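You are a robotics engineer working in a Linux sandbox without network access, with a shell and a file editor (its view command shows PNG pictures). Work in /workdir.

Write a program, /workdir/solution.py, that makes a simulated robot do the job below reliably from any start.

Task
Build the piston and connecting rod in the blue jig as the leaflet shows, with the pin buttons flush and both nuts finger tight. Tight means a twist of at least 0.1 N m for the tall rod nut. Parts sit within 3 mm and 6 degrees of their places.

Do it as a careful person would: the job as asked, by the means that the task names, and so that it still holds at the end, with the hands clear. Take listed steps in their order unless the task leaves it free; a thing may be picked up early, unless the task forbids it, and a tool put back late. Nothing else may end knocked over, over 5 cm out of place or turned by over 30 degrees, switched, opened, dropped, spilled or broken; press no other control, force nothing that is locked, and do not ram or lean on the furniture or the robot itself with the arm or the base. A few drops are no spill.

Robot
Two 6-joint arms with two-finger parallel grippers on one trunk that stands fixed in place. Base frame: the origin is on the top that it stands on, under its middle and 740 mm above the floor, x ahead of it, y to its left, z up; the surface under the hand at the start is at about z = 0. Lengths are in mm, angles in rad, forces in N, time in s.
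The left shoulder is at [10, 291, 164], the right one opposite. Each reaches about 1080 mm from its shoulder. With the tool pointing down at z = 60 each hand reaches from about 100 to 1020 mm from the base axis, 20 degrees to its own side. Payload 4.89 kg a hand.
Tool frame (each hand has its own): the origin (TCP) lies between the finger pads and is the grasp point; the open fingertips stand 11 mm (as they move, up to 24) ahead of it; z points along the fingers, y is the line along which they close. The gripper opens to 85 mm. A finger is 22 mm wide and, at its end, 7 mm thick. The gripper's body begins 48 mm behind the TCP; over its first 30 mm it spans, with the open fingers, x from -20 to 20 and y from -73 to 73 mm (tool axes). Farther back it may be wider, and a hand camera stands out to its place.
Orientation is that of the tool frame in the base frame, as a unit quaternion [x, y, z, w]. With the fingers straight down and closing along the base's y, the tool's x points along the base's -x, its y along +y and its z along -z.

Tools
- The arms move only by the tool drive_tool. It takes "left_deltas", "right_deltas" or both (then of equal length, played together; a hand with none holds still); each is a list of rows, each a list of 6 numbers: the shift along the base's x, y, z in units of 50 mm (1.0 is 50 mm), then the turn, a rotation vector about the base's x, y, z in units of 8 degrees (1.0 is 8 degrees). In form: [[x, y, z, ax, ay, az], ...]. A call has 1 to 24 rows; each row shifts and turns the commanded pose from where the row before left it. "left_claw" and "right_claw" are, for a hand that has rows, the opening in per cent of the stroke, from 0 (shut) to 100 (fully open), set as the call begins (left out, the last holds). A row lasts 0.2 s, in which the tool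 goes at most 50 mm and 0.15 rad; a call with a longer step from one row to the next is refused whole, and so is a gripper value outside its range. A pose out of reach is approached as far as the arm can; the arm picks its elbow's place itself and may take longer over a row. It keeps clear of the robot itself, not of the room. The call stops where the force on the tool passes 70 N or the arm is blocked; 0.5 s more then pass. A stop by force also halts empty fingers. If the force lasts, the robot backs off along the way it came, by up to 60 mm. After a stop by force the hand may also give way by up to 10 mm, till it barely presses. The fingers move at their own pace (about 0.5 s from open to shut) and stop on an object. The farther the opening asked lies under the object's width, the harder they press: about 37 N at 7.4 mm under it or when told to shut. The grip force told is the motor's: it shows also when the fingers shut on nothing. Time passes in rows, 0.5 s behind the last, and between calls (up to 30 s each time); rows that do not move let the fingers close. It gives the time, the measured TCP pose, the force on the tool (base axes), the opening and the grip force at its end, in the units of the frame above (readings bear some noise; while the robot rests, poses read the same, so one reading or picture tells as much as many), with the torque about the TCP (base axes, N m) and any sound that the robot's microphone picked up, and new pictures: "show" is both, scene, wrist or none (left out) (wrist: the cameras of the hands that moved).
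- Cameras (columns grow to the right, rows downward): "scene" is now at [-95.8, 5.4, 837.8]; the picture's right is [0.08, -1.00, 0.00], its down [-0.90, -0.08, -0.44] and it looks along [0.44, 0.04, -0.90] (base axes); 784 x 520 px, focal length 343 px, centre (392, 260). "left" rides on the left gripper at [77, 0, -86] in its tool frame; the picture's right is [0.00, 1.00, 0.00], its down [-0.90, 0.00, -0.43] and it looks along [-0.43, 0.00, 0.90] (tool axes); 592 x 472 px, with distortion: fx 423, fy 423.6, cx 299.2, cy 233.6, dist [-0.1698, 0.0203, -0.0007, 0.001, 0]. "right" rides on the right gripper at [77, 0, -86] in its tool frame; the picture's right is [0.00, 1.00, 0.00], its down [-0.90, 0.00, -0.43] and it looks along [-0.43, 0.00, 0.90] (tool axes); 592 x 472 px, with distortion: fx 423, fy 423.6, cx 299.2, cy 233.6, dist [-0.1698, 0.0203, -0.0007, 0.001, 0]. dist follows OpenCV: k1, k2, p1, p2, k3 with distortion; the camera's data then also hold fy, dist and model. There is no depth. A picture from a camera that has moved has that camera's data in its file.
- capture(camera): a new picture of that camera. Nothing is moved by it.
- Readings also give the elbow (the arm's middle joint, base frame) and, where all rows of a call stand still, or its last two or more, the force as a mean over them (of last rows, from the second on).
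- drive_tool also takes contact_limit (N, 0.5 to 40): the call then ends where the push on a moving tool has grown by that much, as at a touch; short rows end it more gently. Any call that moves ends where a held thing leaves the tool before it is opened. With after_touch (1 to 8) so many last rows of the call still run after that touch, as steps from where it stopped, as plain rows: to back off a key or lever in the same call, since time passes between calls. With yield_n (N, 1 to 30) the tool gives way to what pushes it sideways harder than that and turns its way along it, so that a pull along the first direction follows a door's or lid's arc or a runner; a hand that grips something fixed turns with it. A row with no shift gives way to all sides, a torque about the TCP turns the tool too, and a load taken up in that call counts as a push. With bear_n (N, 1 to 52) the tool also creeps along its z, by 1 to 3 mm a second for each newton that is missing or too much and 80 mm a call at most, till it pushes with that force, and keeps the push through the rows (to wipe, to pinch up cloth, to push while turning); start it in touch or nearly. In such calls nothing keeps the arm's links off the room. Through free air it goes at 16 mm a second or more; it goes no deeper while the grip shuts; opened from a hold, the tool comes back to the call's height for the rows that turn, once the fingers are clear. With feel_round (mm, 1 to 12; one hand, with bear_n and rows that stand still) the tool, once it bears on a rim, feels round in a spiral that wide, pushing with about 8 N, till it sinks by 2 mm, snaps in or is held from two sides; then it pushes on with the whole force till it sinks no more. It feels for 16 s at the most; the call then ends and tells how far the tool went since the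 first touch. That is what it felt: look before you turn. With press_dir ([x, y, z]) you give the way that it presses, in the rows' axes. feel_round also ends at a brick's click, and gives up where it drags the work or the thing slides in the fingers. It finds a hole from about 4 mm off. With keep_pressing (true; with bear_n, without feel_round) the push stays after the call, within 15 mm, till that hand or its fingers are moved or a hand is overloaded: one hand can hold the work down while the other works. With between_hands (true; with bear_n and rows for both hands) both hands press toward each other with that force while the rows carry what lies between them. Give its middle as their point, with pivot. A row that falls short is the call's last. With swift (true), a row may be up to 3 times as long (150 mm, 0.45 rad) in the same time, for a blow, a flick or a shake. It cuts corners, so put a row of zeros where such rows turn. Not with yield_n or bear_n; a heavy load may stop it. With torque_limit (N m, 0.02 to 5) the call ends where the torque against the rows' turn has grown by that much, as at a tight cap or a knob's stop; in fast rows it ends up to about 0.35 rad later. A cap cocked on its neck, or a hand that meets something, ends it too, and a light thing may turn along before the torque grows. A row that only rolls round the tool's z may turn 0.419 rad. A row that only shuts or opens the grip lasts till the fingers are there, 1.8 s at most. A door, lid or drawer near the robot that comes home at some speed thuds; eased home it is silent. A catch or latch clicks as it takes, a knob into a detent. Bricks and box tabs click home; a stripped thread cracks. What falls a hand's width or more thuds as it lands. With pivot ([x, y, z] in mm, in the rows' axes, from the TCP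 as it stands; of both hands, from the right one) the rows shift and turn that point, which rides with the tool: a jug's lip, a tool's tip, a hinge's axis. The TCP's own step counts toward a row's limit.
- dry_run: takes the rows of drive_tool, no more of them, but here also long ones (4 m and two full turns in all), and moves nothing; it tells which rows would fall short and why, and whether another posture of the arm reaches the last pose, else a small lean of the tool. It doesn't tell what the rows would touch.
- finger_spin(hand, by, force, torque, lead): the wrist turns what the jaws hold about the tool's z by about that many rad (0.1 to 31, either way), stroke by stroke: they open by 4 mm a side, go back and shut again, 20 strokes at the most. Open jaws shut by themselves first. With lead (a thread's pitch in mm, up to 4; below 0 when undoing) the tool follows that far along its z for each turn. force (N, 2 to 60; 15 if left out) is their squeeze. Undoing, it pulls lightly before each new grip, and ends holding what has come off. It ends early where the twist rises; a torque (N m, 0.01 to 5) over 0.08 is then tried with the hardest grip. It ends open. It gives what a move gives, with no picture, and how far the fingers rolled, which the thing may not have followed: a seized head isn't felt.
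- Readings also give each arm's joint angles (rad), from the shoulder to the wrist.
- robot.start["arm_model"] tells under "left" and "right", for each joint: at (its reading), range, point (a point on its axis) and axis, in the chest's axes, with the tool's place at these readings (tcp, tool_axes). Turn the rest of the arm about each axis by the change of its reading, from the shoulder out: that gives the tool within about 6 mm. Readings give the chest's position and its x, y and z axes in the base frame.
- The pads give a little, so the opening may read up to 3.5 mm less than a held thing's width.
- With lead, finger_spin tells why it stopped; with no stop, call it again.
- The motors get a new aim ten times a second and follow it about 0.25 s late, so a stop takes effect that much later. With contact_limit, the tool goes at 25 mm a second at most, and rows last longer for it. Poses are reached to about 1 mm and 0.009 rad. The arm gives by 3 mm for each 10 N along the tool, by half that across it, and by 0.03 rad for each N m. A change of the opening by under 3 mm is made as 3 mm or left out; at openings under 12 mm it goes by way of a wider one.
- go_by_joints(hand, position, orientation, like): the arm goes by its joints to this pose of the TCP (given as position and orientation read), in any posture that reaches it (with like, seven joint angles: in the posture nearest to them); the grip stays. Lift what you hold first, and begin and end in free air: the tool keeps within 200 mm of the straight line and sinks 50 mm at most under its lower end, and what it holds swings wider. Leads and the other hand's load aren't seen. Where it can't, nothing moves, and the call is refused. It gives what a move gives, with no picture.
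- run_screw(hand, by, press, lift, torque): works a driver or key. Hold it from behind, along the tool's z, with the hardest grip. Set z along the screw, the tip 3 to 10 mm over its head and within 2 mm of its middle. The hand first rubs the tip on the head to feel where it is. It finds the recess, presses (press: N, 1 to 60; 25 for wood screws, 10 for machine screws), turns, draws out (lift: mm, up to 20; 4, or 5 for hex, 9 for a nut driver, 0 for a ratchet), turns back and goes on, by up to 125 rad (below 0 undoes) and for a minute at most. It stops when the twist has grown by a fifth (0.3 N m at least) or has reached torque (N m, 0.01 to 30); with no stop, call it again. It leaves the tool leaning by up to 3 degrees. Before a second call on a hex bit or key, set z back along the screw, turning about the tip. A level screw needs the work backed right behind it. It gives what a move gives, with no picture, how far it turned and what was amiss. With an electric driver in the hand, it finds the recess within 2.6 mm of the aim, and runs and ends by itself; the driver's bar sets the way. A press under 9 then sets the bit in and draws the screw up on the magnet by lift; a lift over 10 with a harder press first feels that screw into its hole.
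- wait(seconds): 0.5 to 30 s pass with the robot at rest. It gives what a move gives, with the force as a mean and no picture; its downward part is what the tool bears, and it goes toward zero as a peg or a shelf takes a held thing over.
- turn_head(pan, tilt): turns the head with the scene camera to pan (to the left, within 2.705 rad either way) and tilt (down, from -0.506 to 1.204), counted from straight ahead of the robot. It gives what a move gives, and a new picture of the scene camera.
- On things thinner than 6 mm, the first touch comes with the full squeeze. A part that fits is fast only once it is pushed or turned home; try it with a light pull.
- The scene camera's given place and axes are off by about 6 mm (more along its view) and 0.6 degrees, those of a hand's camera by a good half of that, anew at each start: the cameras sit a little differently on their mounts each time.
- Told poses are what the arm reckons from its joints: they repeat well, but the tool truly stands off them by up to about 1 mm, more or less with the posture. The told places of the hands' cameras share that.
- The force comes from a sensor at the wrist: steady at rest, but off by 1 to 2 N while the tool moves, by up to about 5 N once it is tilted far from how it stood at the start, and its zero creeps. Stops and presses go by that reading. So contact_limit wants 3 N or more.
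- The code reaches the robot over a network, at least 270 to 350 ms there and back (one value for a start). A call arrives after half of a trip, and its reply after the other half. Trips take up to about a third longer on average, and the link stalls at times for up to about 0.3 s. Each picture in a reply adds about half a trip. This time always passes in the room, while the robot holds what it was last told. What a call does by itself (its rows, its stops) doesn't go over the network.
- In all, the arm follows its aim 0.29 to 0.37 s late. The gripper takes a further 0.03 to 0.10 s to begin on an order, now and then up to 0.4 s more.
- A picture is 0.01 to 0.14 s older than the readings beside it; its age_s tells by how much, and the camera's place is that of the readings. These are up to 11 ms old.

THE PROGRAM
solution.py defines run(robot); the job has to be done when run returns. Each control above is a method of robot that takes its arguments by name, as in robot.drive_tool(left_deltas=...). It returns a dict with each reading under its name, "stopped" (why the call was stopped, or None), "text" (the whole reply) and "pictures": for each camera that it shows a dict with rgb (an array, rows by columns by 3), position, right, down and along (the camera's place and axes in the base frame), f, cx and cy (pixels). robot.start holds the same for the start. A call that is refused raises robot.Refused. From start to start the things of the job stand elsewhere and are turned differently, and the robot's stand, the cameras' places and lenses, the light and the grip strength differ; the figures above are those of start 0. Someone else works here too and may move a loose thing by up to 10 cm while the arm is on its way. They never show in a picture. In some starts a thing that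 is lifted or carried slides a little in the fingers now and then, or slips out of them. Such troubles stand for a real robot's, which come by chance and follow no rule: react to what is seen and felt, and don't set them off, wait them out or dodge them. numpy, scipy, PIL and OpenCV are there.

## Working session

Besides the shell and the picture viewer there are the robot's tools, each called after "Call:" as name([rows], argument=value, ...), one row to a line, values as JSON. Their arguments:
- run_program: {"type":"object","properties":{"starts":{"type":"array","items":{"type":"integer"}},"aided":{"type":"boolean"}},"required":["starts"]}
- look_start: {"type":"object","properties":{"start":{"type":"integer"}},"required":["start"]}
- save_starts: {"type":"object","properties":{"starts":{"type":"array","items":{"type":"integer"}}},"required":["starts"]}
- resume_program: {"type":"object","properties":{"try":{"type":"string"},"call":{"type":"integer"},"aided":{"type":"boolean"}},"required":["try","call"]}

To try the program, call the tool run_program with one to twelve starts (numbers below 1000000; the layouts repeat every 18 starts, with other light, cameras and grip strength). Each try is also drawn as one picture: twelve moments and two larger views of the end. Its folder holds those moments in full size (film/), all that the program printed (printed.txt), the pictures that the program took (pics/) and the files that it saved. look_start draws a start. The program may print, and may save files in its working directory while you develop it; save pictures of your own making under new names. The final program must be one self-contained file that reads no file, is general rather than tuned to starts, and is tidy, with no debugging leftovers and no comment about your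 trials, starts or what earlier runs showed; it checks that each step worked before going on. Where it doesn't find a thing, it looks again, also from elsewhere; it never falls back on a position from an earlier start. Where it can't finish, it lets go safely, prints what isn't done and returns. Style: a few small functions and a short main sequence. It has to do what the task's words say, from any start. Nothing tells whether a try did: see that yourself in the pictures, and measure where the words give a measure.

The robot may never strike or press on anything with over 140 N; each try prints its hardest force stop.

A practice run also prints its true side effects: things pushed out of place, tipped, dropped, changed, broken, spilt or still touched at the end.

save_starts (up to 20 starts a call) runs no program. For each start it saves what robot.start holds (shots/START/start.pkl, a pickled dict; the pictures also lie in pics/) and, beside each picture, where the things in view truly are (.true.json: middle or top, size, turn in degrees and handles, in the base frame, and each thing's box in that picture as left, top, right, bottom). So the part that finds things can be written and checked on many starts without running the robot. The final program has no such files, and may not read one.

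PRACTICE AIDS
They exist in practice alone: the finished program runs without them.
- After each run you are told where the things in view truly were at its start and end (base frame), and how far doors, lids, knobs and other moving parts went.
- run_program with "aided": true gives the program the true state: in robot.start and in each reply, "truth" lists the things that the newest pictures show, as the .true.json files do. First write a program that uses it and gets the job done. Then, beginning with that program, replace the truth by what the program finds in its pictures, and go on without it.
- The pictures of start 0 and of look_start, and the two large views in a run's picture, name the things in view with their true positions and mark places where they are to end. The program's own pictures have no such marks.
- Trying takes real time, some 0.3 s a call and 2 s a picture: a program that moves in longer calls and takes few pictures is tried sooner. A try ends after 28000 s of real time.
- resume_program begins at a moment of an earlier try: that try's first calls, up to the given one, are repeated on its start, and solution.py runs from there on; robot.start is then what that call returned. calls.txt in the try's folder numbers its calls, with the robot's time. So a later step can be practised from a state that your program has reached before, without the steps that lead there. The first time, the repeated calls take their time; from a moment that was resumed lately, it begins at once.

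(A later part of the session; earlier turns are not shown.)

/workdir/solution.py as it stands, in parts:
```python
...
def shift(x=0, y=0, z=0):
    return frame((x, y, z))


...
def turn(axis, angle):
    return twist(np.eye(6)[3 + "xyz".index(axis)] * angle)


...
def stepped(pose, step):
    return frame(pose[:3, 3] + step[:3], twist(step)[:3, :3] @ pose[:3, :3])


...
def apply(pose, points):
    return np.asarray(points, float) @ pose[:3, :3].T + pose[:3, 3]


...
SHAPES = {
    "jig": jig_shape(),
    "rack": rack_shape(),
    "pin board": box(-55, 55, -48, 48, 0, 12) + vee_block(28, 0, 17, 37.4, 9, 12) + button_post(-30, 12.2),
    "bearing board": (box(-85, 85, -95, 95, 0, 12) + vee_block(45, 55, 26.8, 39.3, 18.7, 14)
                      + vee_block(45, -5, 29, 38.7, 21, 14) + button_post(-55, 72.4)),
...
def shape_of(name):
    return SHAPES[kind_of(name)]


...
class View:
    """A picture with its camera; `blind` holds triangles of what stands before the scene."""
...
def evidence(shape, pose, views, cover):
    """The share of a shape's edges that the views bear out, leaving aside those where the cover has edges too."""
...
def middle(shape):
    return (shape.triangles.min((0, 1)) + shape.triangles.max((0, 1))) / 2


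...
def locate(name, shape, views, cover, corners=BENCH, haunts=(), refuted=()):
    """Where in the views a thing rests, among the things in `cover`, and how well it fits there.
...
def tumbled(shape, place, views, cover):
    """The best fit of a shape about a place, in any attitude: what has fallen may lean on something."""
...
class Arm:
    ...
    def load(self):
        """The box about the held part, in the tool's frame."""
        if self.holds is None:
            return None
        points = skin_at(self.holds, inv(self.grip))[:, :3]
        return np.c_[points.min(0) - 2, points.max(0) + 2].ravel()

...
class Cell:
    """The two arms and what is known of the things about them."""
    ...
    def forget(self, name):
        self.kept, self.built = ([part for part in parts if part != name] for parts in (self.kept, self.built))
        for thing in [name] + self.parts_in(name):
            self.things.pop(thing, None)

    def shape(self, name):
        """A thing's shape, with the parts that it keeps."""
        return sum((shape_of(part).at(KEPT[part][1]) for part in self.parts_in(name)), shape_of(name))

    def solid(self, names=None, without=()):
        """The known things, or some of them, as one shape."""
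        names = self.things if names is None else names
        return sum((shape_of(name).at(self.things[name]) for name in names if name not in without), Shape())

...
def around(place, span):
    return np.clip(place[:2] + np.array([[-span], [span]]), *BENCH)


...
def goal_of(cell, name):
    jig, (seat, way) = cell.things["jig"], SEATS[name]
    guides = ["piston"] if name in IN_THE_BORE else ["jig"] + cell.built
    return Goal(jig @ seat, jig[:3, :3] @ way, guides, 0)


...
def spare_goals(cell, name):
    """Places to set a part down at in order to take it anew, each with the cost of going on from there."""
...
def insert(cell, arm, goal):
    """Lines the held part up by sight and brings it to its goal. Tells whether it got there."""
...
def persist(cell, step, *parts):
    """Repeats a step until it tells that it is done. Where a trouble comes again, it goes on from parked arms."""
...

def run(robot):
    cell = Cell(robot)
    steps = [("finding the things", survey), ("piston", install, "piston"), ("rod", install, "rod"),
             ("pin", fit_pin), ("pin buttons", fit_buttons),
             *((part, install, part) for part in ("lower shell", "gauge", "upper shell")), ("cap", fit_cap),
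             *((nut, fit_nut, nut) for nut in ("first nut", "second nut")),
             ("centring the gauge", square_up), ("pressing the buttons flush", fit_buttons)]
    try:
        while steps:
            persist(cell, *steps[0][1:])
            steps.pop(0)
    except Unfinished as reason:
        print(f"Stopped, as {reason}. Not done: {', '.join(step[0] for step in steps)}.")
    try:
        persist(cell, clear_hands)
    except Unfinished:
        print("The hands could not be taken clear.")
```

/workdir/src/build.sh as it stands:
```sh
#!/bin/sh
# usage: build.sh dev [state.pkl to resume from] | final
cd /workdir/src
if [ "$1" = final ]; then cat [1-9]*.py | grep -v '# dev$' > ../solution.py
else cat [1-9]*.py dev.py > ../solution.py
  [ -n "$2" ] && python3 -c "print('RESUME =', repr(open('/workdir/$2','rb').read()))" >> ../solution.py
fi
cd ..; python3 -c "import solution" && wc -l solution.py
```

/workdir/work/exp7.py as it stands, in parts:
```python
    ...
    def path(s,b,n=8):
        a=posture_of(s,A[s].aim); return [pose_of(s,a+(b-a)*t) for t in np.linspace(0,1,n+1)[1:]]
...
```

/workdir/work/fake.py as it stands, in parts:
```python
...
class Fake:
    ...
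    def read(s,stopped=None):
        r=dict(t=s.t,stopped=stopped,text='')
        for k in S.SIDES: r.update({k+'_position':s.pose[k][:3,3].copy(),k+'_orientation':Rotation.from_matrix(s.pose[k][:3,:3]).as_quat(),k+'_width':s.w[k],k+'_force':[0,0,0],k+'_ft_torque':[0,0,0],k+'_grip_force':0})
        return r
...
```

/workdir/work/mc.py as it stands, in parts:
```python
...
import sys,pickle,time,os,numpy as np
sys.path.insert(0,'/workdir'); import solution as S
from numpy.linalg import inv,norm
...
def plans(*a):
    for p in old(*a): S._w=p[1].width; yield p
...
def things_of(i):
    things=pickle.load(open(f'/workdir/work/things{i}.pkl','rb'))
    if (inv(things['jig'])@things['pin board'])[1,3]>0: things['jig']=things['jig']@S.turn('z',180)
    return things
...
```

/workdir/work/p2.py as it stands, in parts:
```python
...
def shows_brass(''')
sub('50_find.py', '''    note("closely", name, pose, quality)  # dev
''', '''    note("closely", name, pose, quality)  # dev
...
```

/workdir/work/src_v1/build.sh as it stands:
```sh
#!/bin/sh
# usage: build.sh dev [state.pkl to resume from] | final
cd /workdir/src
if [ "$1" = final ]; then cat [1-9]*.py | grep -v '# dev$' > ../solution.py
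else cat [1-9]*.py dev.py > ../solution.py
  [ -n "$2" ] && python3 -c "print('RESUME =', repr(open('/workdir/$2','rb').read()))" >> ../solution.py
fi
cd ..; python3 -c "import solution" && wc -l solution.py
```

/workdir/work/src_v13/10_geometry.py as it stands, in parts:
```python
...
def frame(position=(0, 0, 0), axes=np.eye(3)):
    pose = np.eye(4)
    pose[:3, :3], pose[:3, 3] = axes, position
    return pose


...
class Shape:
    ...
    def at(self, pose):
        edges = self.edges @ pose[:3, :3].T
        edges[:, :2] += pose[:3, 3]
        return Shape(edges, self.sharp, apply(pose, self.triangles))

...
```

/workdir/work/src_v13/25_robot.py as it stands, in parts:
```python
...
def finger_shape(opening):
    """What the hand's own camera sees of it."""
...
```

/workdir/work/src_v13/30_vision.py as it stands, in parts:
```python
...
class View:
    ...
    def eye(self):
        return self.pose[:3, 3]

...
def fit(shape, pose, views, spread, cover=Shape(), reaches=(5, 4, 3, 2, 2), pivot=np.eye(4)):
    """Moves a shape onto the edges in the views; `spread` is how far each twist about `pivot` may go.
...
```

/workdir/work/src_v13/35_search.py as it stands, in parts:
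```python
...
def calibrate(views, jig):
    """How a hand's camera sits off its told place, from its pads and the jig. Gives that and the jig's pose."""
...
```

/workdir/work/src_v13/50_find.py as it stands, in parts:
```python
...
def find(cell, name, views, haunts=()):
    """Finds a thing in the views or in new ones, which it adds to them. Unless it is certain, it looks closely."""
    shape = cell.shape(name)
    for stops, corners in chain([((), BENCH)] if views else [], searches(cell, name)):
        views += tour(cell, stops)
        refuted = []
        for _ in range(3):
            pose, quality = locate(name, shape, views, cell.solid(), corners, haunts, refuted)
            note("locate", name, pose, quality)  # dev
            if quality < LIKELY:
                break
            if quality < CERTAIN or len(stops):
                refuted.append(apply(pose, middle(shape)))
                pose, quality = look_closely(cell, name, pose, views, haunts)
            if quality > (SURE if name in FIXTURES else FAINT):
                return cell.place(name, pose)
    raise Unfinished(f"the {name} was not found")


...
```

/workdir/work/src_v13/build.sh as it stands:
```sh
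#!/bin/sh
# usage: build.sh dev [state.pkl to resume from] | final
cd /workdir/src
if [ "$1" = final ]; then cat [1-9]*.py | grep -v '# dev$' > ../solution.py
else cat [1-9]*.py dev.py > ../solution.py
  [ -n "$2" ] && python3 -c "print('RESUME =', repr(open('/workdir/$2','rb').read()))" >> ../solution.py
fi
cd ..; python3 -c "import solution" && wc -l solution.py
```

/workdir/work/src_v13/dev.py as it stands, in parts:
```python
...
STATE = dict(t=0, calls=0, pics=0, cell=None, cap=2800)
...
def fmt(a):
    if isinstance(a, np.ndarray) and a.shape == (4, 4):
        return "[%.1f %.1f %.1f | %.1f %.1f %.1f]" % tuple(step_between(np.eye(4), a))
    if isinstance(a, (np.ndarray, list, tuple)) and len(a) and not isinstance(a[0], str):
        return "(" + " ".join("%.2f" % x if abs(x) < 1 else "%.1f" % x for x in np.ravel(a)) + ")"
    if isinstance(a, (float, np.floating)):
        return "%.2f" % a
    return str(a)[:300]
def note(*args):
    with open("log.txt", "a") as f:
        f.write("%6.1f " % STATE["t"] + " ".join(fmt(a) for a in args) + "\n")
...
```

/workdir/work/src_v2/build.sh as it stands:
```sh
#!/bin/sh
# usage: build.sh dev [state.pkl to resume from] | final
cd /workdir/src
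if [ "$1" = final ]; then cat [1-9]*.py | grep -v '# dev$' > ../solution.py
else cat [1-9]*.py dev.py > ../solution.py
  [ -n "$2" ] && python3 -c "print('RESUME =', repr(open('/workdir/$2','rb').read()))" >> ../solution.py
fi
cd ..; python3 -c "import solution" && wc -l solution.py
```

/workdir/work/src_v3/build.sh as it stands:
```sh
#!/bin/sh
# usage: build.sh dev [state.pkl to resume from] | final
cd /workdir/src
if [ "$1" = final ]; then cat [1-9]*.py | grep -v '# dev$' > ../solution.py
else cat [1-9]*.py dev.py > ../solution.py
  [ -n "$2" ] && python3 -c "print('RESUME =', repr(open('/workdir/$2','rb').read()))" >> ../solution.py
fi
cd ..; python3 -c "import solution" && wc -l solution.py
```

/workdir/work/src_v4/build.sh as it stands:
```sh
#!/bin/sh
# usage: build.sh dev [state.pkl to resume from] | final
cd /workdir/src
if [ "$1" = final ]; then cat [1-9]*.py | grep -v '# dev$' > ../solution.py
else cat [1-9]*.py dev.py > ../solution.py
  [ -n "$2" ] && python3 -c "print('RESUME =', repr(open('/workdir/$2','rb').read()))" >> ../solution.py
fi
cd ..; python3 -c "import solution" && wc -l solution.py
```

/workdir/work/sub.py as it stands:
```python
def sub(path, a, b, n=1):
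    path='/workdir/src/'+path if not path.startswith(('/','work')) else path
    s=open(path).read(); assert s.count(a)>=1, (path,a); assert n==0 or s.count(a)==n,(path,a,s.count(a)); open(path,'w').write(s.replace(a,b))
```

View /workdir/work/end040.png

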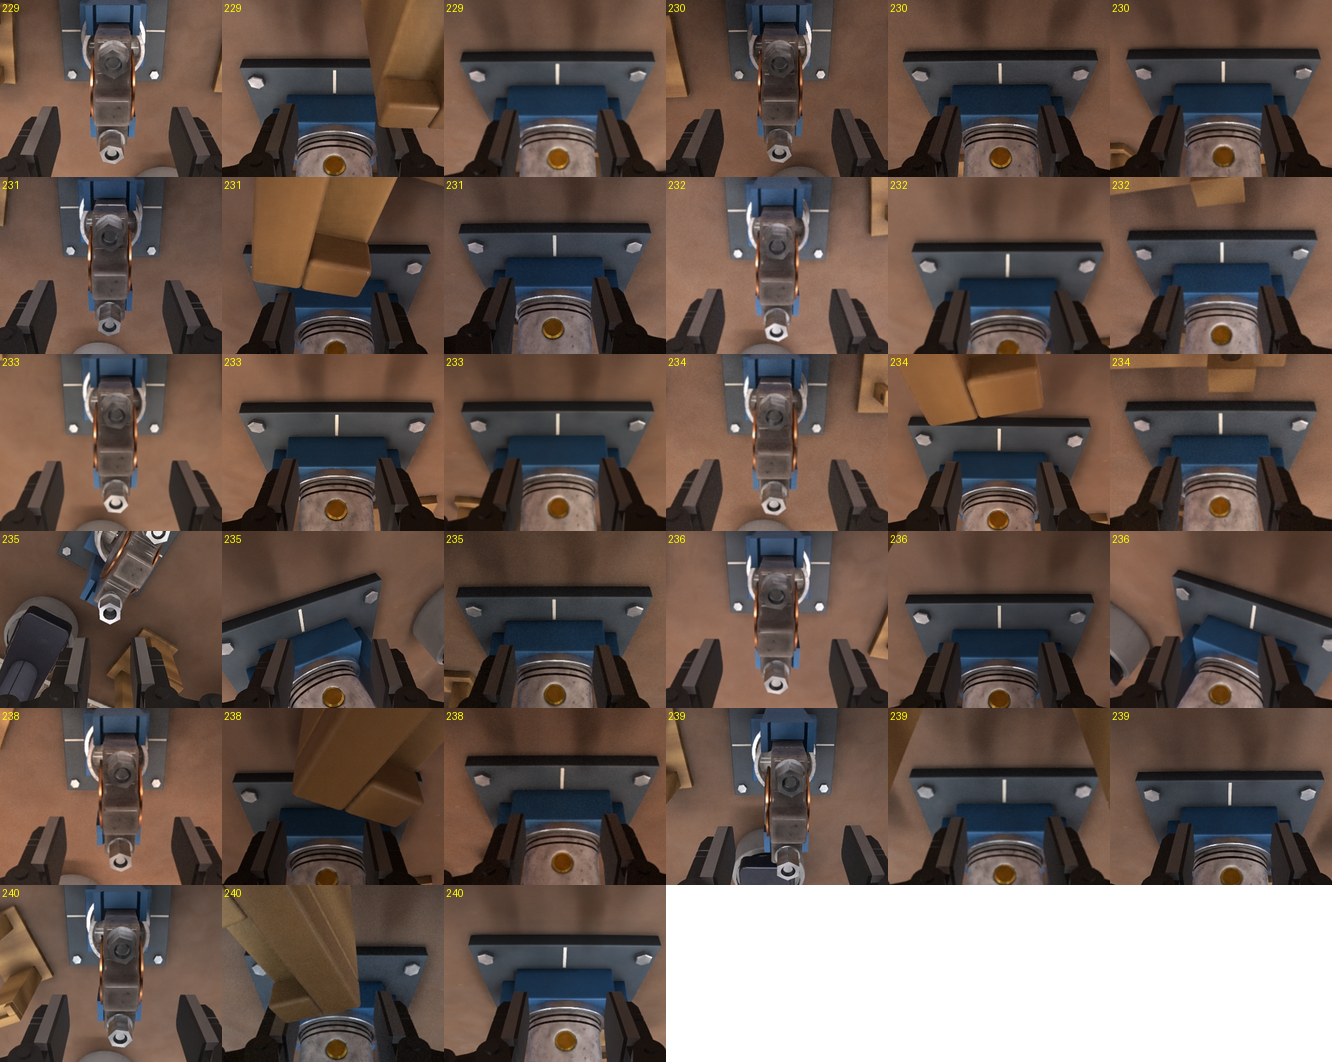

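View /workdir/work/pin237.png

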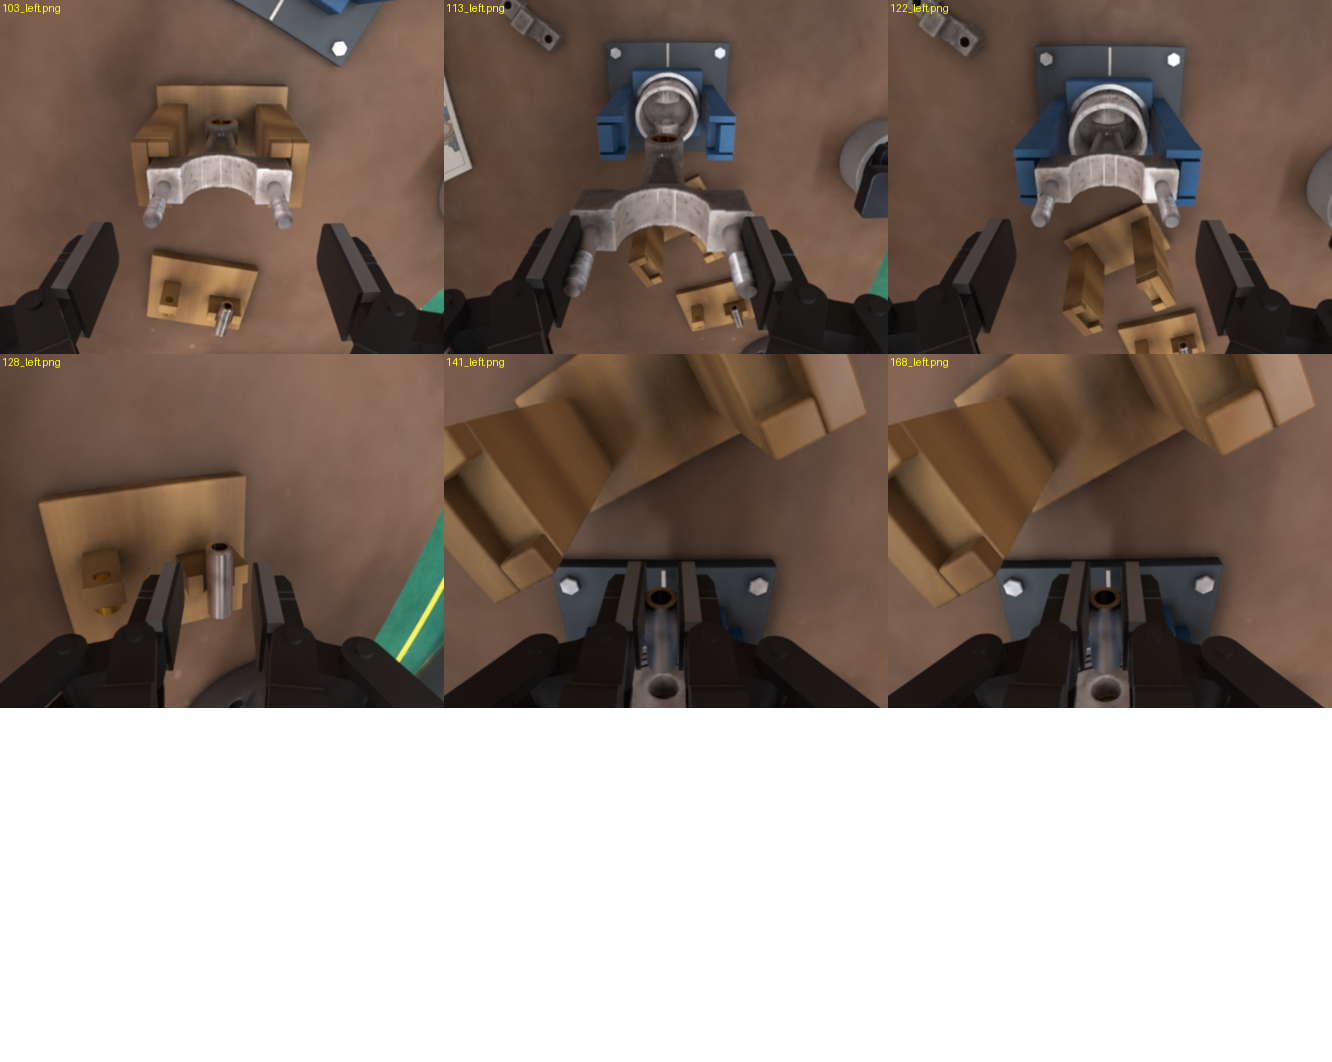

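```bash
cd /workdir; src/build.sh dev >/dev/null; cp solution.py work/devsol.py; cp work/final_v13.py solution.py; sed -e "s/import solution as S/sys.path.insert(0,'\/workdir\/work'); import devsol as S/" work/mc.py > work/mcd.py; cat > work/t_pin.py <<'E'
import sys,pickle,time,json,numpy as np
sys.path.insert(0,'/workdir/work')
import mcd as mc; S=mc.S
from itertools import islice
from PIL import Image
cell=S.Cell(mc.Fake())
for n,p in mc.things_of(3).items(): cell.place(n,p)
for n in ('piston','rod'): cell.forget(n); cell.place(n,S.goal_of(cell,n).pose); cell.built.append(n)
cell.forget('pin'); shape=S.SHAPES['pin']
def view(k):
    d=json.load(open(f'runs/040_start237/pics/{k}_left.json')); d['rgb']=np.array(Image.open(f'runs/040_start237/pics/{k}_left.png').convert('RGB'))
    return S.View(d)
if sys.argv[1]=='see':
    for pair in ((220,224),(249,252),(278,274)):
        close=[view(k) for k in pair]
        place=np.array([430.,50,7]); haunt=S.shift(430,50,7)@S.turn('z',90)
        pose,q=S.locate('pin',shape,close,cell.solid(),S.around(place,20),[haunt])
        print(pair,S.fmt(pose),round(q,2),'evidence',round(S.evidence(shape,pose,close,cell.solid()),2),flush=True)
        o,m=S.tumbled(shape,S.apply(pose,S.middle(shape)),close,cell.solid()); print('  tumbled',S.fmt(o),round(m,2),S.fmt(o[2,:3]),flush=True)
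else:
    for z in (7,6,5,4,3,2):
        cell.place('pin',S.shift(430,50,z)@S.turn('z',90))
        direct=list(islice(S.plans(cell,'pin',[S.goal_of(cell,'pin')],cell.arms),5))
        print(z,'direct',[(p[0].side[0],p[1].cost) for p in direct],end=' ')
        goals=S.spare_goals(cell,'pin')
        print('spare',[len(list(islice(S.plans(cell,'pin',goals,cell.arms,l),3))) for l in (0.3,-2.5)],flush=True)
E
export OMP_NUM_THREADS=1 OPENBLAS_NUM_THREADS=1; timeout 80 python3 work/t_pin.py see 2>&1 | tail -8 & timeout 80 python3 work/t_pin.py plan 2>&1 | tail -8; wait; python3 -c "
from PIL import Image
s=Image.new('RGB',(1184,472))
for i,k in enumerate((220,224)): s.paste(Image.open(f'runs/040_start237/pics/{k}_left.png'),(592*i,0))
s.save('work/pin237b.png')"
```

```text
(220, 224) [431.0 52.6 6.8 | 0.5 0.4 89.5] 0.43 evidence 0.43
  tumbled [428.9 52.7 6.7 | -72.1 73.0 66.7] 0.47 (-1.00 0.00 -0.08)
(249, 252) [430.7 52.3 7.3 | 1.0 0.1 89.3] 0.42 evidence 0.41
  tumbled [430.7 52.3 6.7 | -74.3 -72.9 -66.6] 0.43 (0.99 -0.01 -0.10)
(278, 274) [429.9 44.6 7.9 | 1.8 1.7 89.1] 0.38 evidence 0.37
  tumbled [429.9 44.7 8.3 | 72.3 73.5 -69.0] 0.38 (-1.00 -0.03 -0.08)
7 direct [('l', 27), ('l', 27), ('r', 27), ('r', 27), ('l', 27)] spare [3, 3]
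6 direct [('l', 27), ('l', 27), ('r', 27), ('r', 27), ('l', 27)] spare [3, 3]
5 direct [('l', 27), ('l', 27), ('r', 27), ('r', 27), ('l', 27)] spare [3, 3]
4 direct [] spare [0, 3]
3 direct [] spare [0, 0]
```

View /workdir/work/pin237b.png

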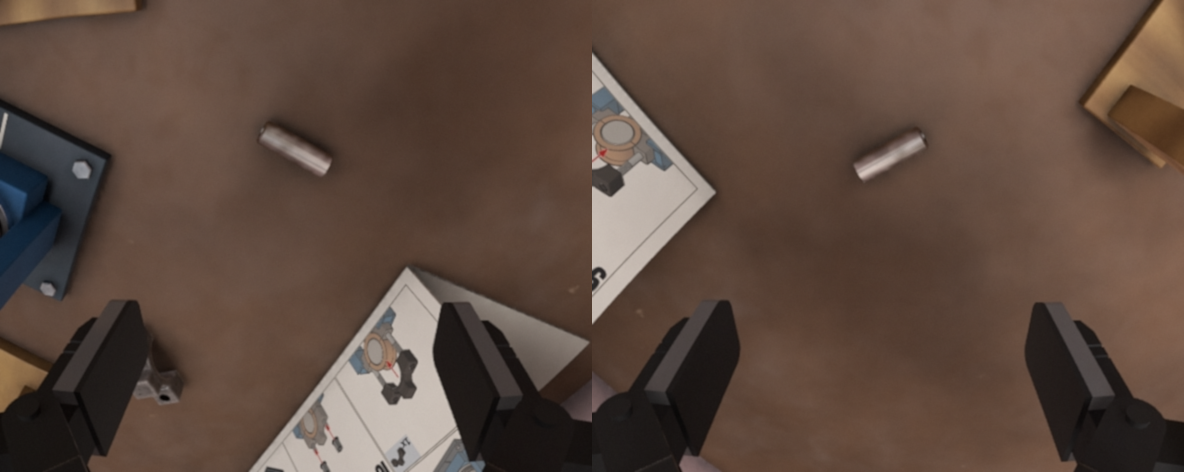

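```bash
cd /workdir; ls runs/040_start237/pics/*.png | head -24 | xargs -n1 basename | tr '\n' ' '; cat > work/t_cal.py <<'E'
import sys,glob,json,numpy as np
sys.path.insert(0,'/workdir/work')
import mcd as mc; S=mc.S
from numpy.linalg import inv
from PIL import Image
from itertools import islice
cell=S.Cell(mc.Fake())
for n,p in mc.things_of(3).items(): cell.place(n,p)
def view(path,opening=85):
    d=json.load(open(path[:-4]+'.json')); d['rgb']=np.array(Image.open(path).convert('RGB'))
    v=S.View(d); v.opening,v.tool=opening,v.told@inv(S.CAMERA)
    v.blind=(S.SHAPES['stand']+S.finger_shape(opening).at(v.tool)).triangles
    return v
run=sys.argv[1]
pics=sorted(glob.glob(f'runs/{run}/pics/*_left.png'))
pics=[p for p in pics if not p.endswith('000_left.png')]
vs=[view(p) for p in pics[:9]]
print([(p.split('/')[-1][:3],v.eye.round(0).tolist()) for p,v in zip(pics,vs)])
new=vs[4:8]; jig=cell.things['jig']
mount,seen=S.calibrate(new,jig); bias=S.frame(-seen[2,3]*S.UP)
print('mount',S.fmt(mount),'seen',S.fmt(seen),'true jig',S.fmt(jig),'q',S.fit(S.SHAPES['jig'],seen,new,[0.01]*6,reaches=(2,))[1],flush=True)
for n in ('piston','rod'): cell.forget(n); cell.place(n,S.goal_of(cell,n).pose); cell.built.append(n)
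cell.forget('pin'); shape=S.SHAPES['pin']
haunt=S.shift(430,50,7)@S.turn('z',90)
for pair in ((220,224),(249,252),(274,278)):
    close=[view(f'runs/{run}/pics/{k}_left.png') for k in pair]
    for v in close: v.pose=bias@v.told@mount
    pose,q=S.locate('pin',shape,close,cell.solid(),S.around(np.array([430.,50,7]),20),[haunt])
    o,m=S.tumbled(shape,S.apply(pose,S.middle(shape)),close,cell.solid())
    cell.place('pin',pose); n=len(list(islice(S.plans(cell,'pin',[S.goal_of(cell,'pin')],cell.arms),5))); cell.forget('pin')
    print(pair,S.fmt(pose),round(q,2),'plans',n,'| tumbled',S.fmt(o),round(m,2),flush=True); haunt=pose
E
export OMP_NUM_THREADS=1 OPENBLAS_NUM_THREADS=1; timeout 100 python3 work/t_cal.py 040_start237 2>&1 | tail; grep -n "def evidence" -A16 src/30_vision.py
```

```text
000_left.png 000_right.png 000_scene.png 006_left.png 010_left.png 013_left.png 017_left.png 021_left.png 025_left.png 028_left.png 034_left.png 041_right.png 044_right.png 048_right.png 052_right.png 056_right.png 060_right.png 065_left.png 069_left.png 074_left.png 086_left.png 097_left.png 103_left.png 113_left.png [('006', [390.0, 110.0, 430.0]), ('010', [110.0, 109.0, 430.0]), ('013', [110.0, -110.0, 430.0]), ('017', [390.0, -110.0, 431.0]), ('021', [270.0, 107.0, 372.0]), ('025', [207.0, -73.0, 414.0]), ('028', [270.0, -252.0, 373.0]), ('034', [376.0, -11.0, 399.0]), ('065', [110.0, 330.0, 429.0])]
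mount [3.1 0.8 2.5 | -0.1 -0.2 -0.3] seen [272.5 -70.7 -1.3 | -0.0 0.0 -180.0] true jig [272.5 -71.3 0.0 | 0.0 -0.0 180.0] q 0.7185826
(220, 224) [430.0 52.0 7.1 | 0.0 -0.0 89.7] 0.5 plans 5 | tumbled [431.8 49.7 0.0 | 65.5 68.5 -74.8] 0.56
(249, 252) [430.5 51.7 7.5 | -1.1 -1.0 88.6] 0.53 plans 5 | tumbled [432.0 49.3 0.5 | -72.5 -66.9 -66.8] 0.55
(274, 278) [432.5 51.2 7.4 | -0.9 -0.8 90.0] 0.5 plans 5 | tumbled [430.9 47.6 9.0 | 66.4 -63.3 67.9] 0.44
140:def evidence(shape, pose, views, cover):
141-    """The share of a shape's edges that the views bear out, leaving aside those where the cover has edges too."""
142-    borne = []
143-    for view in views:
144-        pixels, normals = across(view, *outline(view, shape.at(pose), cover, 2))
145-        own = KDTree(view.project(outline(view, cover)[0])).query(pixels)[0] > 2.5
146-        if own.any():
147-            offsets, clarity = edge_offsets(view, pixels[own], normals[own], 2)
148-            borne += list(clarity * (abs(offsets) < 1))
149-    return sum(borne) / (len(borne) + 15)
150-
151-
152-def refit(shape, pose, views, spread, cover, pivot, axes, span):
153-    """Fits a shape where it is expected, unless it fits clearly better after a shift along the two axes."""
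154-    here, there = (fit(shape, start, views, spread, cover, pivot=pivot)
155-                   for start in (pose, slid(shape, pose, views, cover, axes, span)))
156-    return there if there[1] > here[1] + 0.05 else here
```

```bash
cd /workdir; python3 - <<'E'
import sys; sys.path.insert(0,'work')
from sub import sub
sub('50_find.py', '''                return cell.place(name, pose)
''', '''                sunk = max(-apply(pose, shape.triangles)[..., 2].min(), 0)  # Shiny parts can seem to lie too deep.
                return cell.place(name, shift(z=sunk) @ pose)
''')
E
src/build.sh final; awk 'length>120' solution.py; cp solution.py work/final_v14.py; diff work/final_v13.py work/final_v14.py
src/build.sh dev; python3 - <<'E'
import pickle,sys
import numpy as np
import solution as S
print({n:round(float(S.shape_of(n).triangles[...,2].min()),2) for n in S.FIXTURES})
things=pickle.load(open('work/things3.pkl','rb'))
src=open('solution.py').read().replace('def run(robot)','def run_job(robot)')
src+='''

THINGS = %r
def run(robot):
    robot.start.update(robot.wait(seconds=0.5))
    cell = STATE["cell"] = Cell(robot); STATE["cap"] = 640
    for n, p in THINGS.items():
        cell.place(n, np.array(p))
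    cell.place("jig", shift(272.5, -70.7) @ turn("z", 180))
    if (inv(cell.things["jig"]) @ cell.things["pin board"])[1, 3] > 0:
        cell.place("jig", cell.things["jig"] @ turn("z", 180))
    for n in ("piston", "rod"):
        cell.forget(n); cell.place(n, goal_of(cell, n).pose); cell.built.append(n)
    left = cell.arms[0]
    left.mount, left.bias = stepped(np.eye(4), np.array([3.1, 0.8, 2.5, -0.1, -0.2, -0.3])), shift(z=1.3)
    left.aim = left.pose
    cell.forget("pin")
    cell.last_seen["pin"] = stepped(np.eye(4), np.array([431.8, 49.7, 0.0, 65.5, 68.5, -74.8]))
    try:
        persist(cell, fit_pin); print("PIN IN")
    except (RuntimeError, Unfinished) as e:
        print("ENDED", e)
''' % {k:v.tolist() for k,v in things.items()}
open('solution.py','w').write(src)
print(S.fmt(S.stepped(np.eye(4), np.array([431.8, 49.7, 0.0, 65.5, 68.5, -74.8]))))
E
python3 -c "import solution"
```

```text
2192 solution.py
1210c1210,1211
<                 return cell.place(name, pose)
---
>                 sunk = max(-apply(pose, shape.triangles)[..., 2].min(), 0)  # Shiny parts can seem to lie too deep.
>                 return cell.place(name, shift(z=sunk) @ pose)
2338 solution.py
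{'jig': 0.0, 'leaflet': 4.0, 'rack': 0.0, 'pin board': 0.0, 'bearing board': 0.0}
[431.8 49.7 0.0 | 65.5 68.5 -74.8]
```

Call:
resume_program(try="040_start237", call=171, aided=true)

```text
start 237: the program ran to its end; ended at 493 s after 74 calls; force stops 0; side effects: none; picture: runs/041_start237/film.png
truly, at the start (base frame, mm): new piston middle [142.0, -119.0, 24.0], turned 124.0 degrees; connecting rod middle [263.0, 80.0, 80.0], turned -61.0 degrees; gudgeon pin middle [167.0, 249.0, 38.0], turned -72.0 degrees; bearing shell middle [347.0, -320.0, 32.0], turned -94.0 degrees; crankpin gauge middle [351.0, -260.0, 44.0], turned -94.0 degrees; bearing shell middle [344.0, -375.0, 24.0], turned -94.0 degrees; rod cap middle [418.0, -158.0, 18.0], turned 48.0 degrees; tall rod nut middle [417.0, -410.0, 8.0], turned -5.0 degrees; bearing board middle [303.0, -312.0, 24.0], turned -94.0 degrees; leaflet middle [648.0, -185.0, 133.0], turned -85.0 degrees; rod rack middle [263.0, 80.0, 51.0], turned -61.0 degrees
truly, at the end (base frame, mm): new piston middle [272.0, -70.0, 60.0], turned 92.0 degrees; connecting rod middle [272.0, -70.0, 117.0], turned -90.0 degrees; gudgeon pin middle [272.0, -70.0, 63.0], turned -88.0 degrees; bearing shell middle [347.0, -320.0, 32.0], turned -94.0 degrees; crankpin gauge middle [351.0, -260.0, 44.0], turned -94.0 degrees; bearing shell middle [344.0, -375.0, 24.0], turned -94.0 degrees; rod cap middle [418.0, -158.0, 18.0], turned 48.0 degrees; tall rod nut middle [417.0, -410.0, 8.0], turned -5.0 degrees; rod rack middle [263.0, 80.0, 51.0], turned -61.0 degrees; pin board middle [193.0, 258.0, 24.0], turned -72.0 degrees; bearing board middle [303.0, -312.0, 24.0], turned -94.0 degrees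; leaflet middle [648.0, -185.0, 133.0], turned -85.0 degrees
Trying again, as the pin is not where it was.
PIN IN
```

```bash
cd /workdir; cp work/final_v14.py solution.py; d=$(ls -d runs/*_start237 | tail -1); echo $d; cut -c1-200 $d/log.txt | head -70
```

```text
runs/041_start237
 354.8 pic 1 left ppin(430 50 7 t34)
 354.8 locate pin [429.6 54.1 7.1 | -0.0 -0.0 88.3] 0.45
 359.9 pic 2 left ppin(430 50 7 t34)
 365.5 pic 3 left ppin(430 50 7 t34)
 365.5 closely pin [432.0 49.5 0.4 | 65.4 68.6 -74.7] 0.53
 365.5 tumbled [432.0 49.5 0.3 | 68.9 -66.3 66.6] 0.55
 365.5 evidence 0.53 True
 377.4 take pin left [-20.5 -20.0 -0.0 | -69.3 69.3 -69.3] 28 27 (5.4 0.00)
 377.4 pic 4 left
 377.4 confirm pin [0.0 -0.0 0.0 | -0.0 0.0 0.0] 0.00
 377.4 SETBACK the pin is not where it was
 386.2 pic 5 left ppin(344 35 7 t47)
 386.2 locate pin [304.7 70.8 17.0 | 0.2 -1.0 117.5] 0.63
 391.2 pic 6 left ppin(344 35 7 t47)
 398.3 pic 7 left ppin(344 35 7 t47)
 398.3 closely pin [299.7 68.1 17.1 | 0.9 0.6 119.0] 0.32
 398.3 tumbled [301.9 70.4 9.0 | -20.2 -14.4 -57.9] 0.42
 398.3 evidence 0.01 True
 398.3 locate pin [344.1 35.1 7.1 | 0.0 -0.0 121.0] 0.42
 409.7 pic 8 left ppin(344 35 7 t47)
 415.5 pic 9 left ppin(344 35 7 t47)
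 415.5 closely pin [343.4 35.7 7.1 | 0.0 0.0 120.8] 0.52
 415.5 tumbled [343.4 35.6 6.1 | 13.1 27.6 -58.0] 0.53
 415.5 evidence 0.42 True
 430.8 take pin left [-0.0 -20.0 20.5 | 127.3 -127.3 0.0] 28 27 (0.00 0.00)
 430.8 pic 10 left
 430.8 confirm pin [-1.6 1.3 0.0 | 0.0 -0.0 1.2] 0.48
 444.2 pic 11 left TRUE-belief (-0.91 1.1 0.05) tilt 46 yaw -90.00
 444.2 in hand pin (-0.01 -0.53 -0.04 -0.56 0.01 -0.10) -> (-0.03 -0.01 0.75) 0.50
 444.2 sighted piston [2.0 1.8 0.1 | -0.0 0.0 0.7] 0.41
 454.1 feed pin (0.00 0.00 0.00) 9.03 (1.6 0.90 -0.70) BORE pis 0.3 pin -28.7
 457.4 feed pin (0.01 -0.00 1.5) 9.13 (1.2 1.4 -1.5) BORE pis 0.3 pin -28.7
 460.6 feed pin (-1.3 0.00 0.76) 9.53 (4.0 1.3 -0.30) BORE pis -0.7 pin -29.7
 463.8 feed pin (-1.3 0.00 -0.74) 10.43 (3.9 0.90 -0.70) BORE pis -0.7 pin -29.7
 467.3 feed pin (-0.01 0.00 -1.5) 9.43 (3.2 0.80 2.1) BORE pis -0.7 pin -29.7
 470.4 feed pin (1.3 -0.00 -0.76) 9.53 (2.4 0.20 2.0) BORE pis -0.7 pin -28.7
 474.9 feed pin (1.3 -0.00 0.74) -0.97 (0.30 2.2 -0.70) BORE pis 0.3 pin -18.7
 476.2 unload 2.40 0.40 BORE pis 0.3 pin -19.7
 490.3 press -1 5.50 [-14.7 -15.1 13.5 | -115.2 115.2 22.4] -0.18 (1.0 1.5 0.10) True BORE pis 0.3 pin -0.7
```

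```bash
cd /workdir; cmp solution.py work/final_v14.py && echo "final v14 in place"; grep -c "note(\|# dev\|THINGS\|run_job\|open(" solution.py
```

```text
final v14 in place
0
```

Call:
run_program(starts=[241,242,243,244])

```text
start 241: the program ran to its end; ended at 1705 s after 762 calls; force stops 0; side effects: none; picture: runs/042_start241/film.png
truly, at the start (base frame, mm): new piston middle [406.0, -26.0, 24.0], turned -57.0 degrees; connecting rod middle [360.0, 136.0, 80.0], turned -69.0 degrees; gudgeon pin middle [197.0, 313.0, 38.0], turned -64.0 degrees; bearing shell middle [416.0, -269.0, 32.0], turned -93.0 degrees; crankpin gauge middle [420.0, -210.0, 44.0], turned -93.0 degrees; bearing shell middle [413.0, -324.0, 24.0], turned -93.0 degrees; rod cap middle [334.0, -132.0, 24.0], turned -153.0 degrees; tall rod nut middle [165.0, -33.0, 8.0], turned -109.0 degrees; leaflet middle [623.0, 23.0, 133.0], turned -97.0 degrees; bearing board middle [372.0, -262.0, 24.0], turned -93.0 degrees; rod rack middle [360.0, 136.0, 51.0], turned -69.0 degrees
truly, at the end (base frame, mm): new piston middle [272.0, -20.0, 60.0], turned -89.0 degrees; connecting rod middle [272.0, -20.0, 117.0], turned -90.0 degrees; pin button middle [271.0, -2.0, 63.0], turned -179.0 degrees; rod cap middle [272.0, -20.0, 169.0], turned -91.0 degrees; tall rod nut middle [300.0, -20.0, 178.0], turned -12.0 degrees; tall rod nut middle [243.0, -20.0, 178.0], turned -146.0 degrees
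Trying again, as the first button could not be brought to its seat.
The nut took a twist of 0.28 N m.
Trying again, as the second nut could not be brought to its seat.
Trying again, as the second nut could not be brought to its seat.
Trying again, as the second nut could not be brought to its seat.
The nut took a twist of 0.36 N m.

start 242: the program ran to its end; ended at 1354 s after 670 calls; force stops 0; side effects: none; picture: runs/042_start242/film.png
truly, at the start (base frame, mm): new piston middle [408.0, 103.0, 24.0], turned 49.0 degrees; connecting rod middle [176.0, 213.0, 80.0], turned -113.0 degrees; gudgeon pin middle [354.0, 254.0, 38.0], turned -96.0 degrees; bearing shell middle [212.0, -197.0, 32.0], turned -81.0 degrees; crankpin gauge middle [203.0, -137.0, 44.0], turned -81.0 degrees; bearing shell middle [220.0, -251.0, 24.0], turned -81.0 degrees; rod cap middle [144.0, -53.0, 18.0], turned 73.0 degrees; tall rod nut middle [146.0, -139.0, 20.0], turned -32.0 degrees; tall rod nut middle [379.0, -169.0, 8.0], turned 49.0 degrees; leaflet middle [589.0, 89.0, 133.0], turned -94.0 degrees; pin board middle [382.0, 252.0, 24.0], turned -96.0 degrees
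truly, at the end (base frame, mm): new piston middle [222.0, 30.0, 60.0], turned 91.0 degrees; connecting rod middle [222.0, 30.0, 117.0], turned -91.0 degrees; pin button middle [222.0, 49.0, 63.0], turned 0.0 degrees; bearing shell middle [221.0, 30.0, 162.0], turned -91.0 degrees; rod cap middle [222.0, 30.0, 169.0], turned -90.0 degrees; tall rod nut middle [193.0, 30.0, 178.0], turned -84.0 degrees; tall rod nut middle [250.0, 30.0, 178.0], turned 31.0 degrees
Trying again, as the right arm did not get there (stopped in row 5 (right hand): the held thing left the tool; the commanded pose is now the measured ).
Trying again, as the cap could not be brought to its seat.
Trying again, as the cap could not be brought to its seat.
The nut took a twist of 0.35 N m.
The nut took a twist of 0.26 N m.

start 243: the program ran to its end; ended at 1127 s after 547 calls; force stops 0; side effects: none; picture: runs/042_start243/film.png
truly, at the start (base frame, mm): new piston middle [353.0, -77.0, 24.0], turned 132.0 degrees; connecting rod middle [381.0, 88.0, 80.0], turned -125.0 degrees; gudgeon pin middle [268.0, 299.0, 38.0], turned -67.0 degrees; bearing shell middle [349.0, -297.0, 32.0], turned -93.0 degrees; crankpin gauge middle [352.0, -237.0, 44.0], turned -93.0 degrees; bearing shell middle [346.0, -352.0, 24.0], turned -93.0 degrees; rod cap middle [402.0, -415.0, 18.0], turned -55.0 degrees; tall rod nut middle [198.0, -128.0, 8.0], turned 94.0 degrees; leaflet middle [615.0, 71.0, 133.0], turned -90.0 degrees; rod rack middle [381.0, 88.0, 51.0], turned -125.0 degrees
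truly, at the end (base frame, mm): new piston middle [222.0, -20.0, 60.0], turned 90.0 degrees; connecting rod middle [222.0, -20.0, 117.0], turned -90.0 degrees; pin button middle [222.0, -3.0, 63.0], turned -179.0 degrees; bearing shell middle [220.0, -20.0, 162.0], turned -90.0 degrees; rod cap middle [222.0, -20.0, 169.0], turned -90.0 degrees; tall rod nut middle [193.0, -20.0, 178.0], turned 108.0 degrees; tall rod nut middle [250.0, -20.0, 178.0], turned 93.0 degrees
The nut took a twist of 0.15 N m.
The nut took a twist of 0.17 N m.

start 244: the program ran to its end; ended at 1407 s after 667 calls; force stops 0; side effects: none; picture: runs/042_start244/film.png
truly, at the start (base frame, mm): new piston middle [127.0, 129.0, 24.0], turned 13.0 degrees; connecting rod middle [305.0, 127.0, 80.0], turned -106.0 degrees; gudgeon pin middle [206.0, 251.0, 38.0], turned -93.0 degrees; bearing shell middle [373.0, -257.0, 32.0], turned -91.0 degrees; crankpin gauge middle [374.0, -197.0, 44.0], turned -91.0 degrees; bearing shell middle [372.0, -312.0, 24.0], turned -91.0 degrees; rod cap middle [289.0, -111.0, 18.0], turned 58.0 degrees; tall rod nut middle [198.0, -208.0, 8.0], turned -109.0 degrees; tall rod nut middle [281.0, -393.0, 8.0], turned -171.0 degrees; leaflet middle [575.0, 97.0, 133.0], turned -103.0 degrees; rod rack middle [305.0, 127.0, 51.0], turned -106.0 degrees
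truly, at the end (base frame, mm): new piston middle [272.0, -20.0, 60.0], turned 89.0 degrees; connecting rod middle [272.0, -20.0, 117.0], turned -90.0 degrees; pin button middle [272.0, -2.0, 63.0], turned 180.0 degrees; bearing shell middle [273.0, -20.0, 162.0], turned -90.0 degrees; rod cap middle [273.0, -20.0, 169.0], turned 90.0 degrees; tall rod nut middle [244.0, -20.0, 178.0], turned -131.0 degrees; tall rod nut middle [301.0, -20.0, 178.0], turned 153.0 degrees
The nut took a twist of 0.17 N m.
Trying again, as the second nut lies too tightly for this grasp.
The nut took a twist of 0.33 N m.
```

```bash
cd /workdir; cmp solution.py work/final_v14.py && cmp solution.py runs/042_start241/solution.py && echo "solution.py is the file that ran"; python3 - <<'E'
import glob
from PIL import Image, ImageDraw
W,H=333,266
sheet=Image.new('RGB',(W*4,H*4),'white')
for i,s in enumerate(range(241,245)):
    for j,p in enumerate(sorted(glob.glob(f'runs/042_start{s}/pics/*.png'))[-3:]):
        im=Image.open(p).convert('RGB').crop((111,120,481,415)).resize((W,H),Image.LANCZOS)
        ImageDraw.Draw(im).text((2,2),str(s),fill='yellow'); sheet.paste(im,(j*W,i*H))
    sheet.paste(Image.open(sorted(glob.glob(f'runs/042_start{s}/film/*.png'))[-1]).convert('RGB').resize((W,H)),(3*W,i*H))
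sheet.save('work/end042.png')
E
```

```text
solution.py is the file that ran
```

View /workdir/work/end042.png

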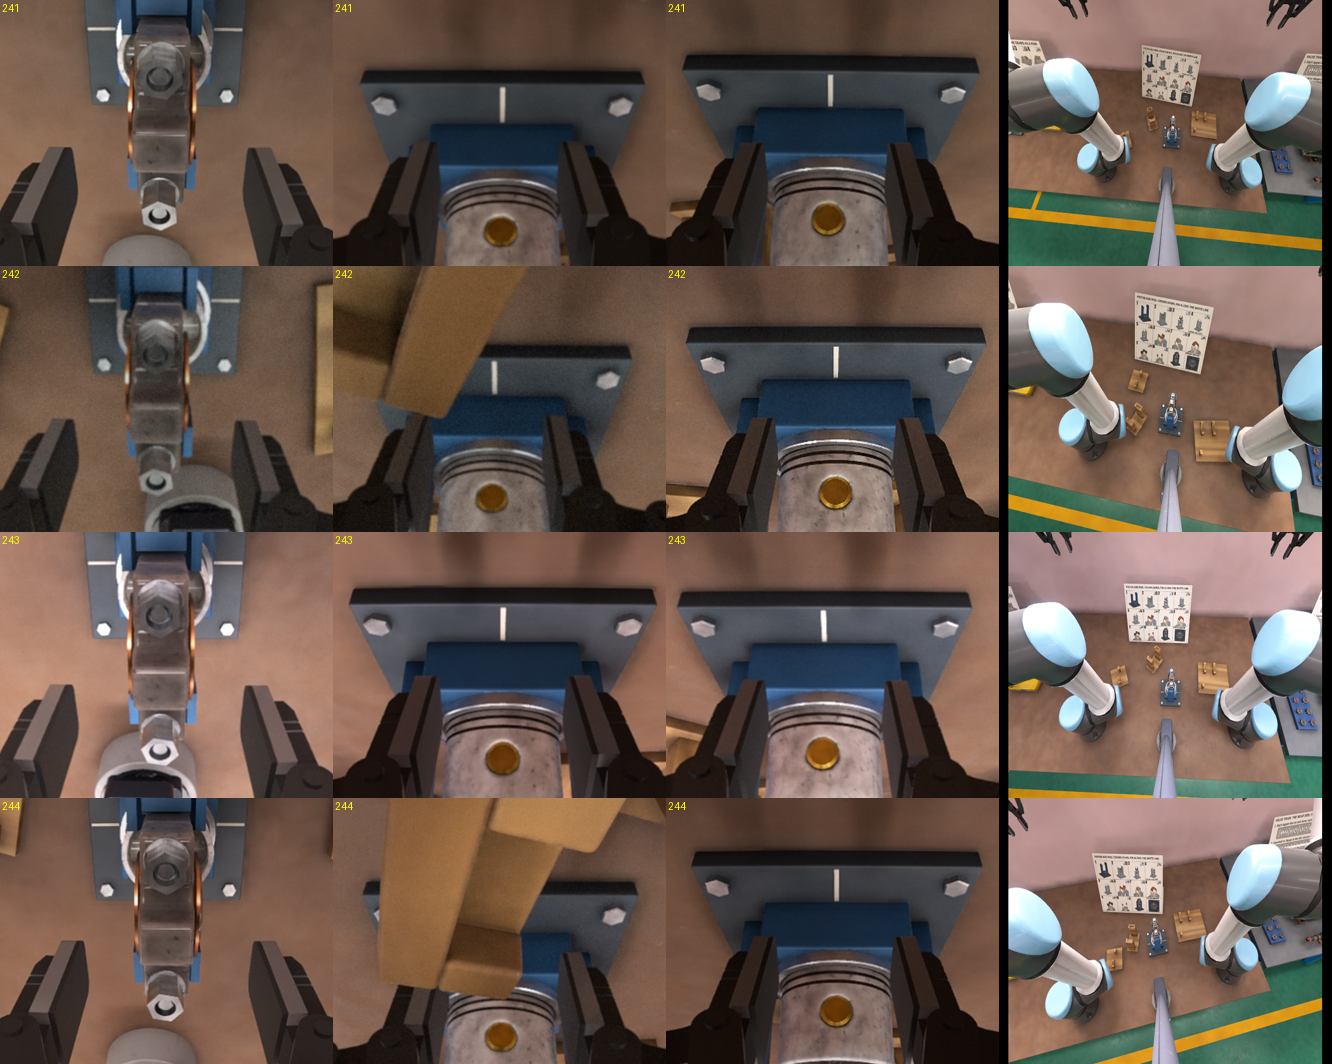

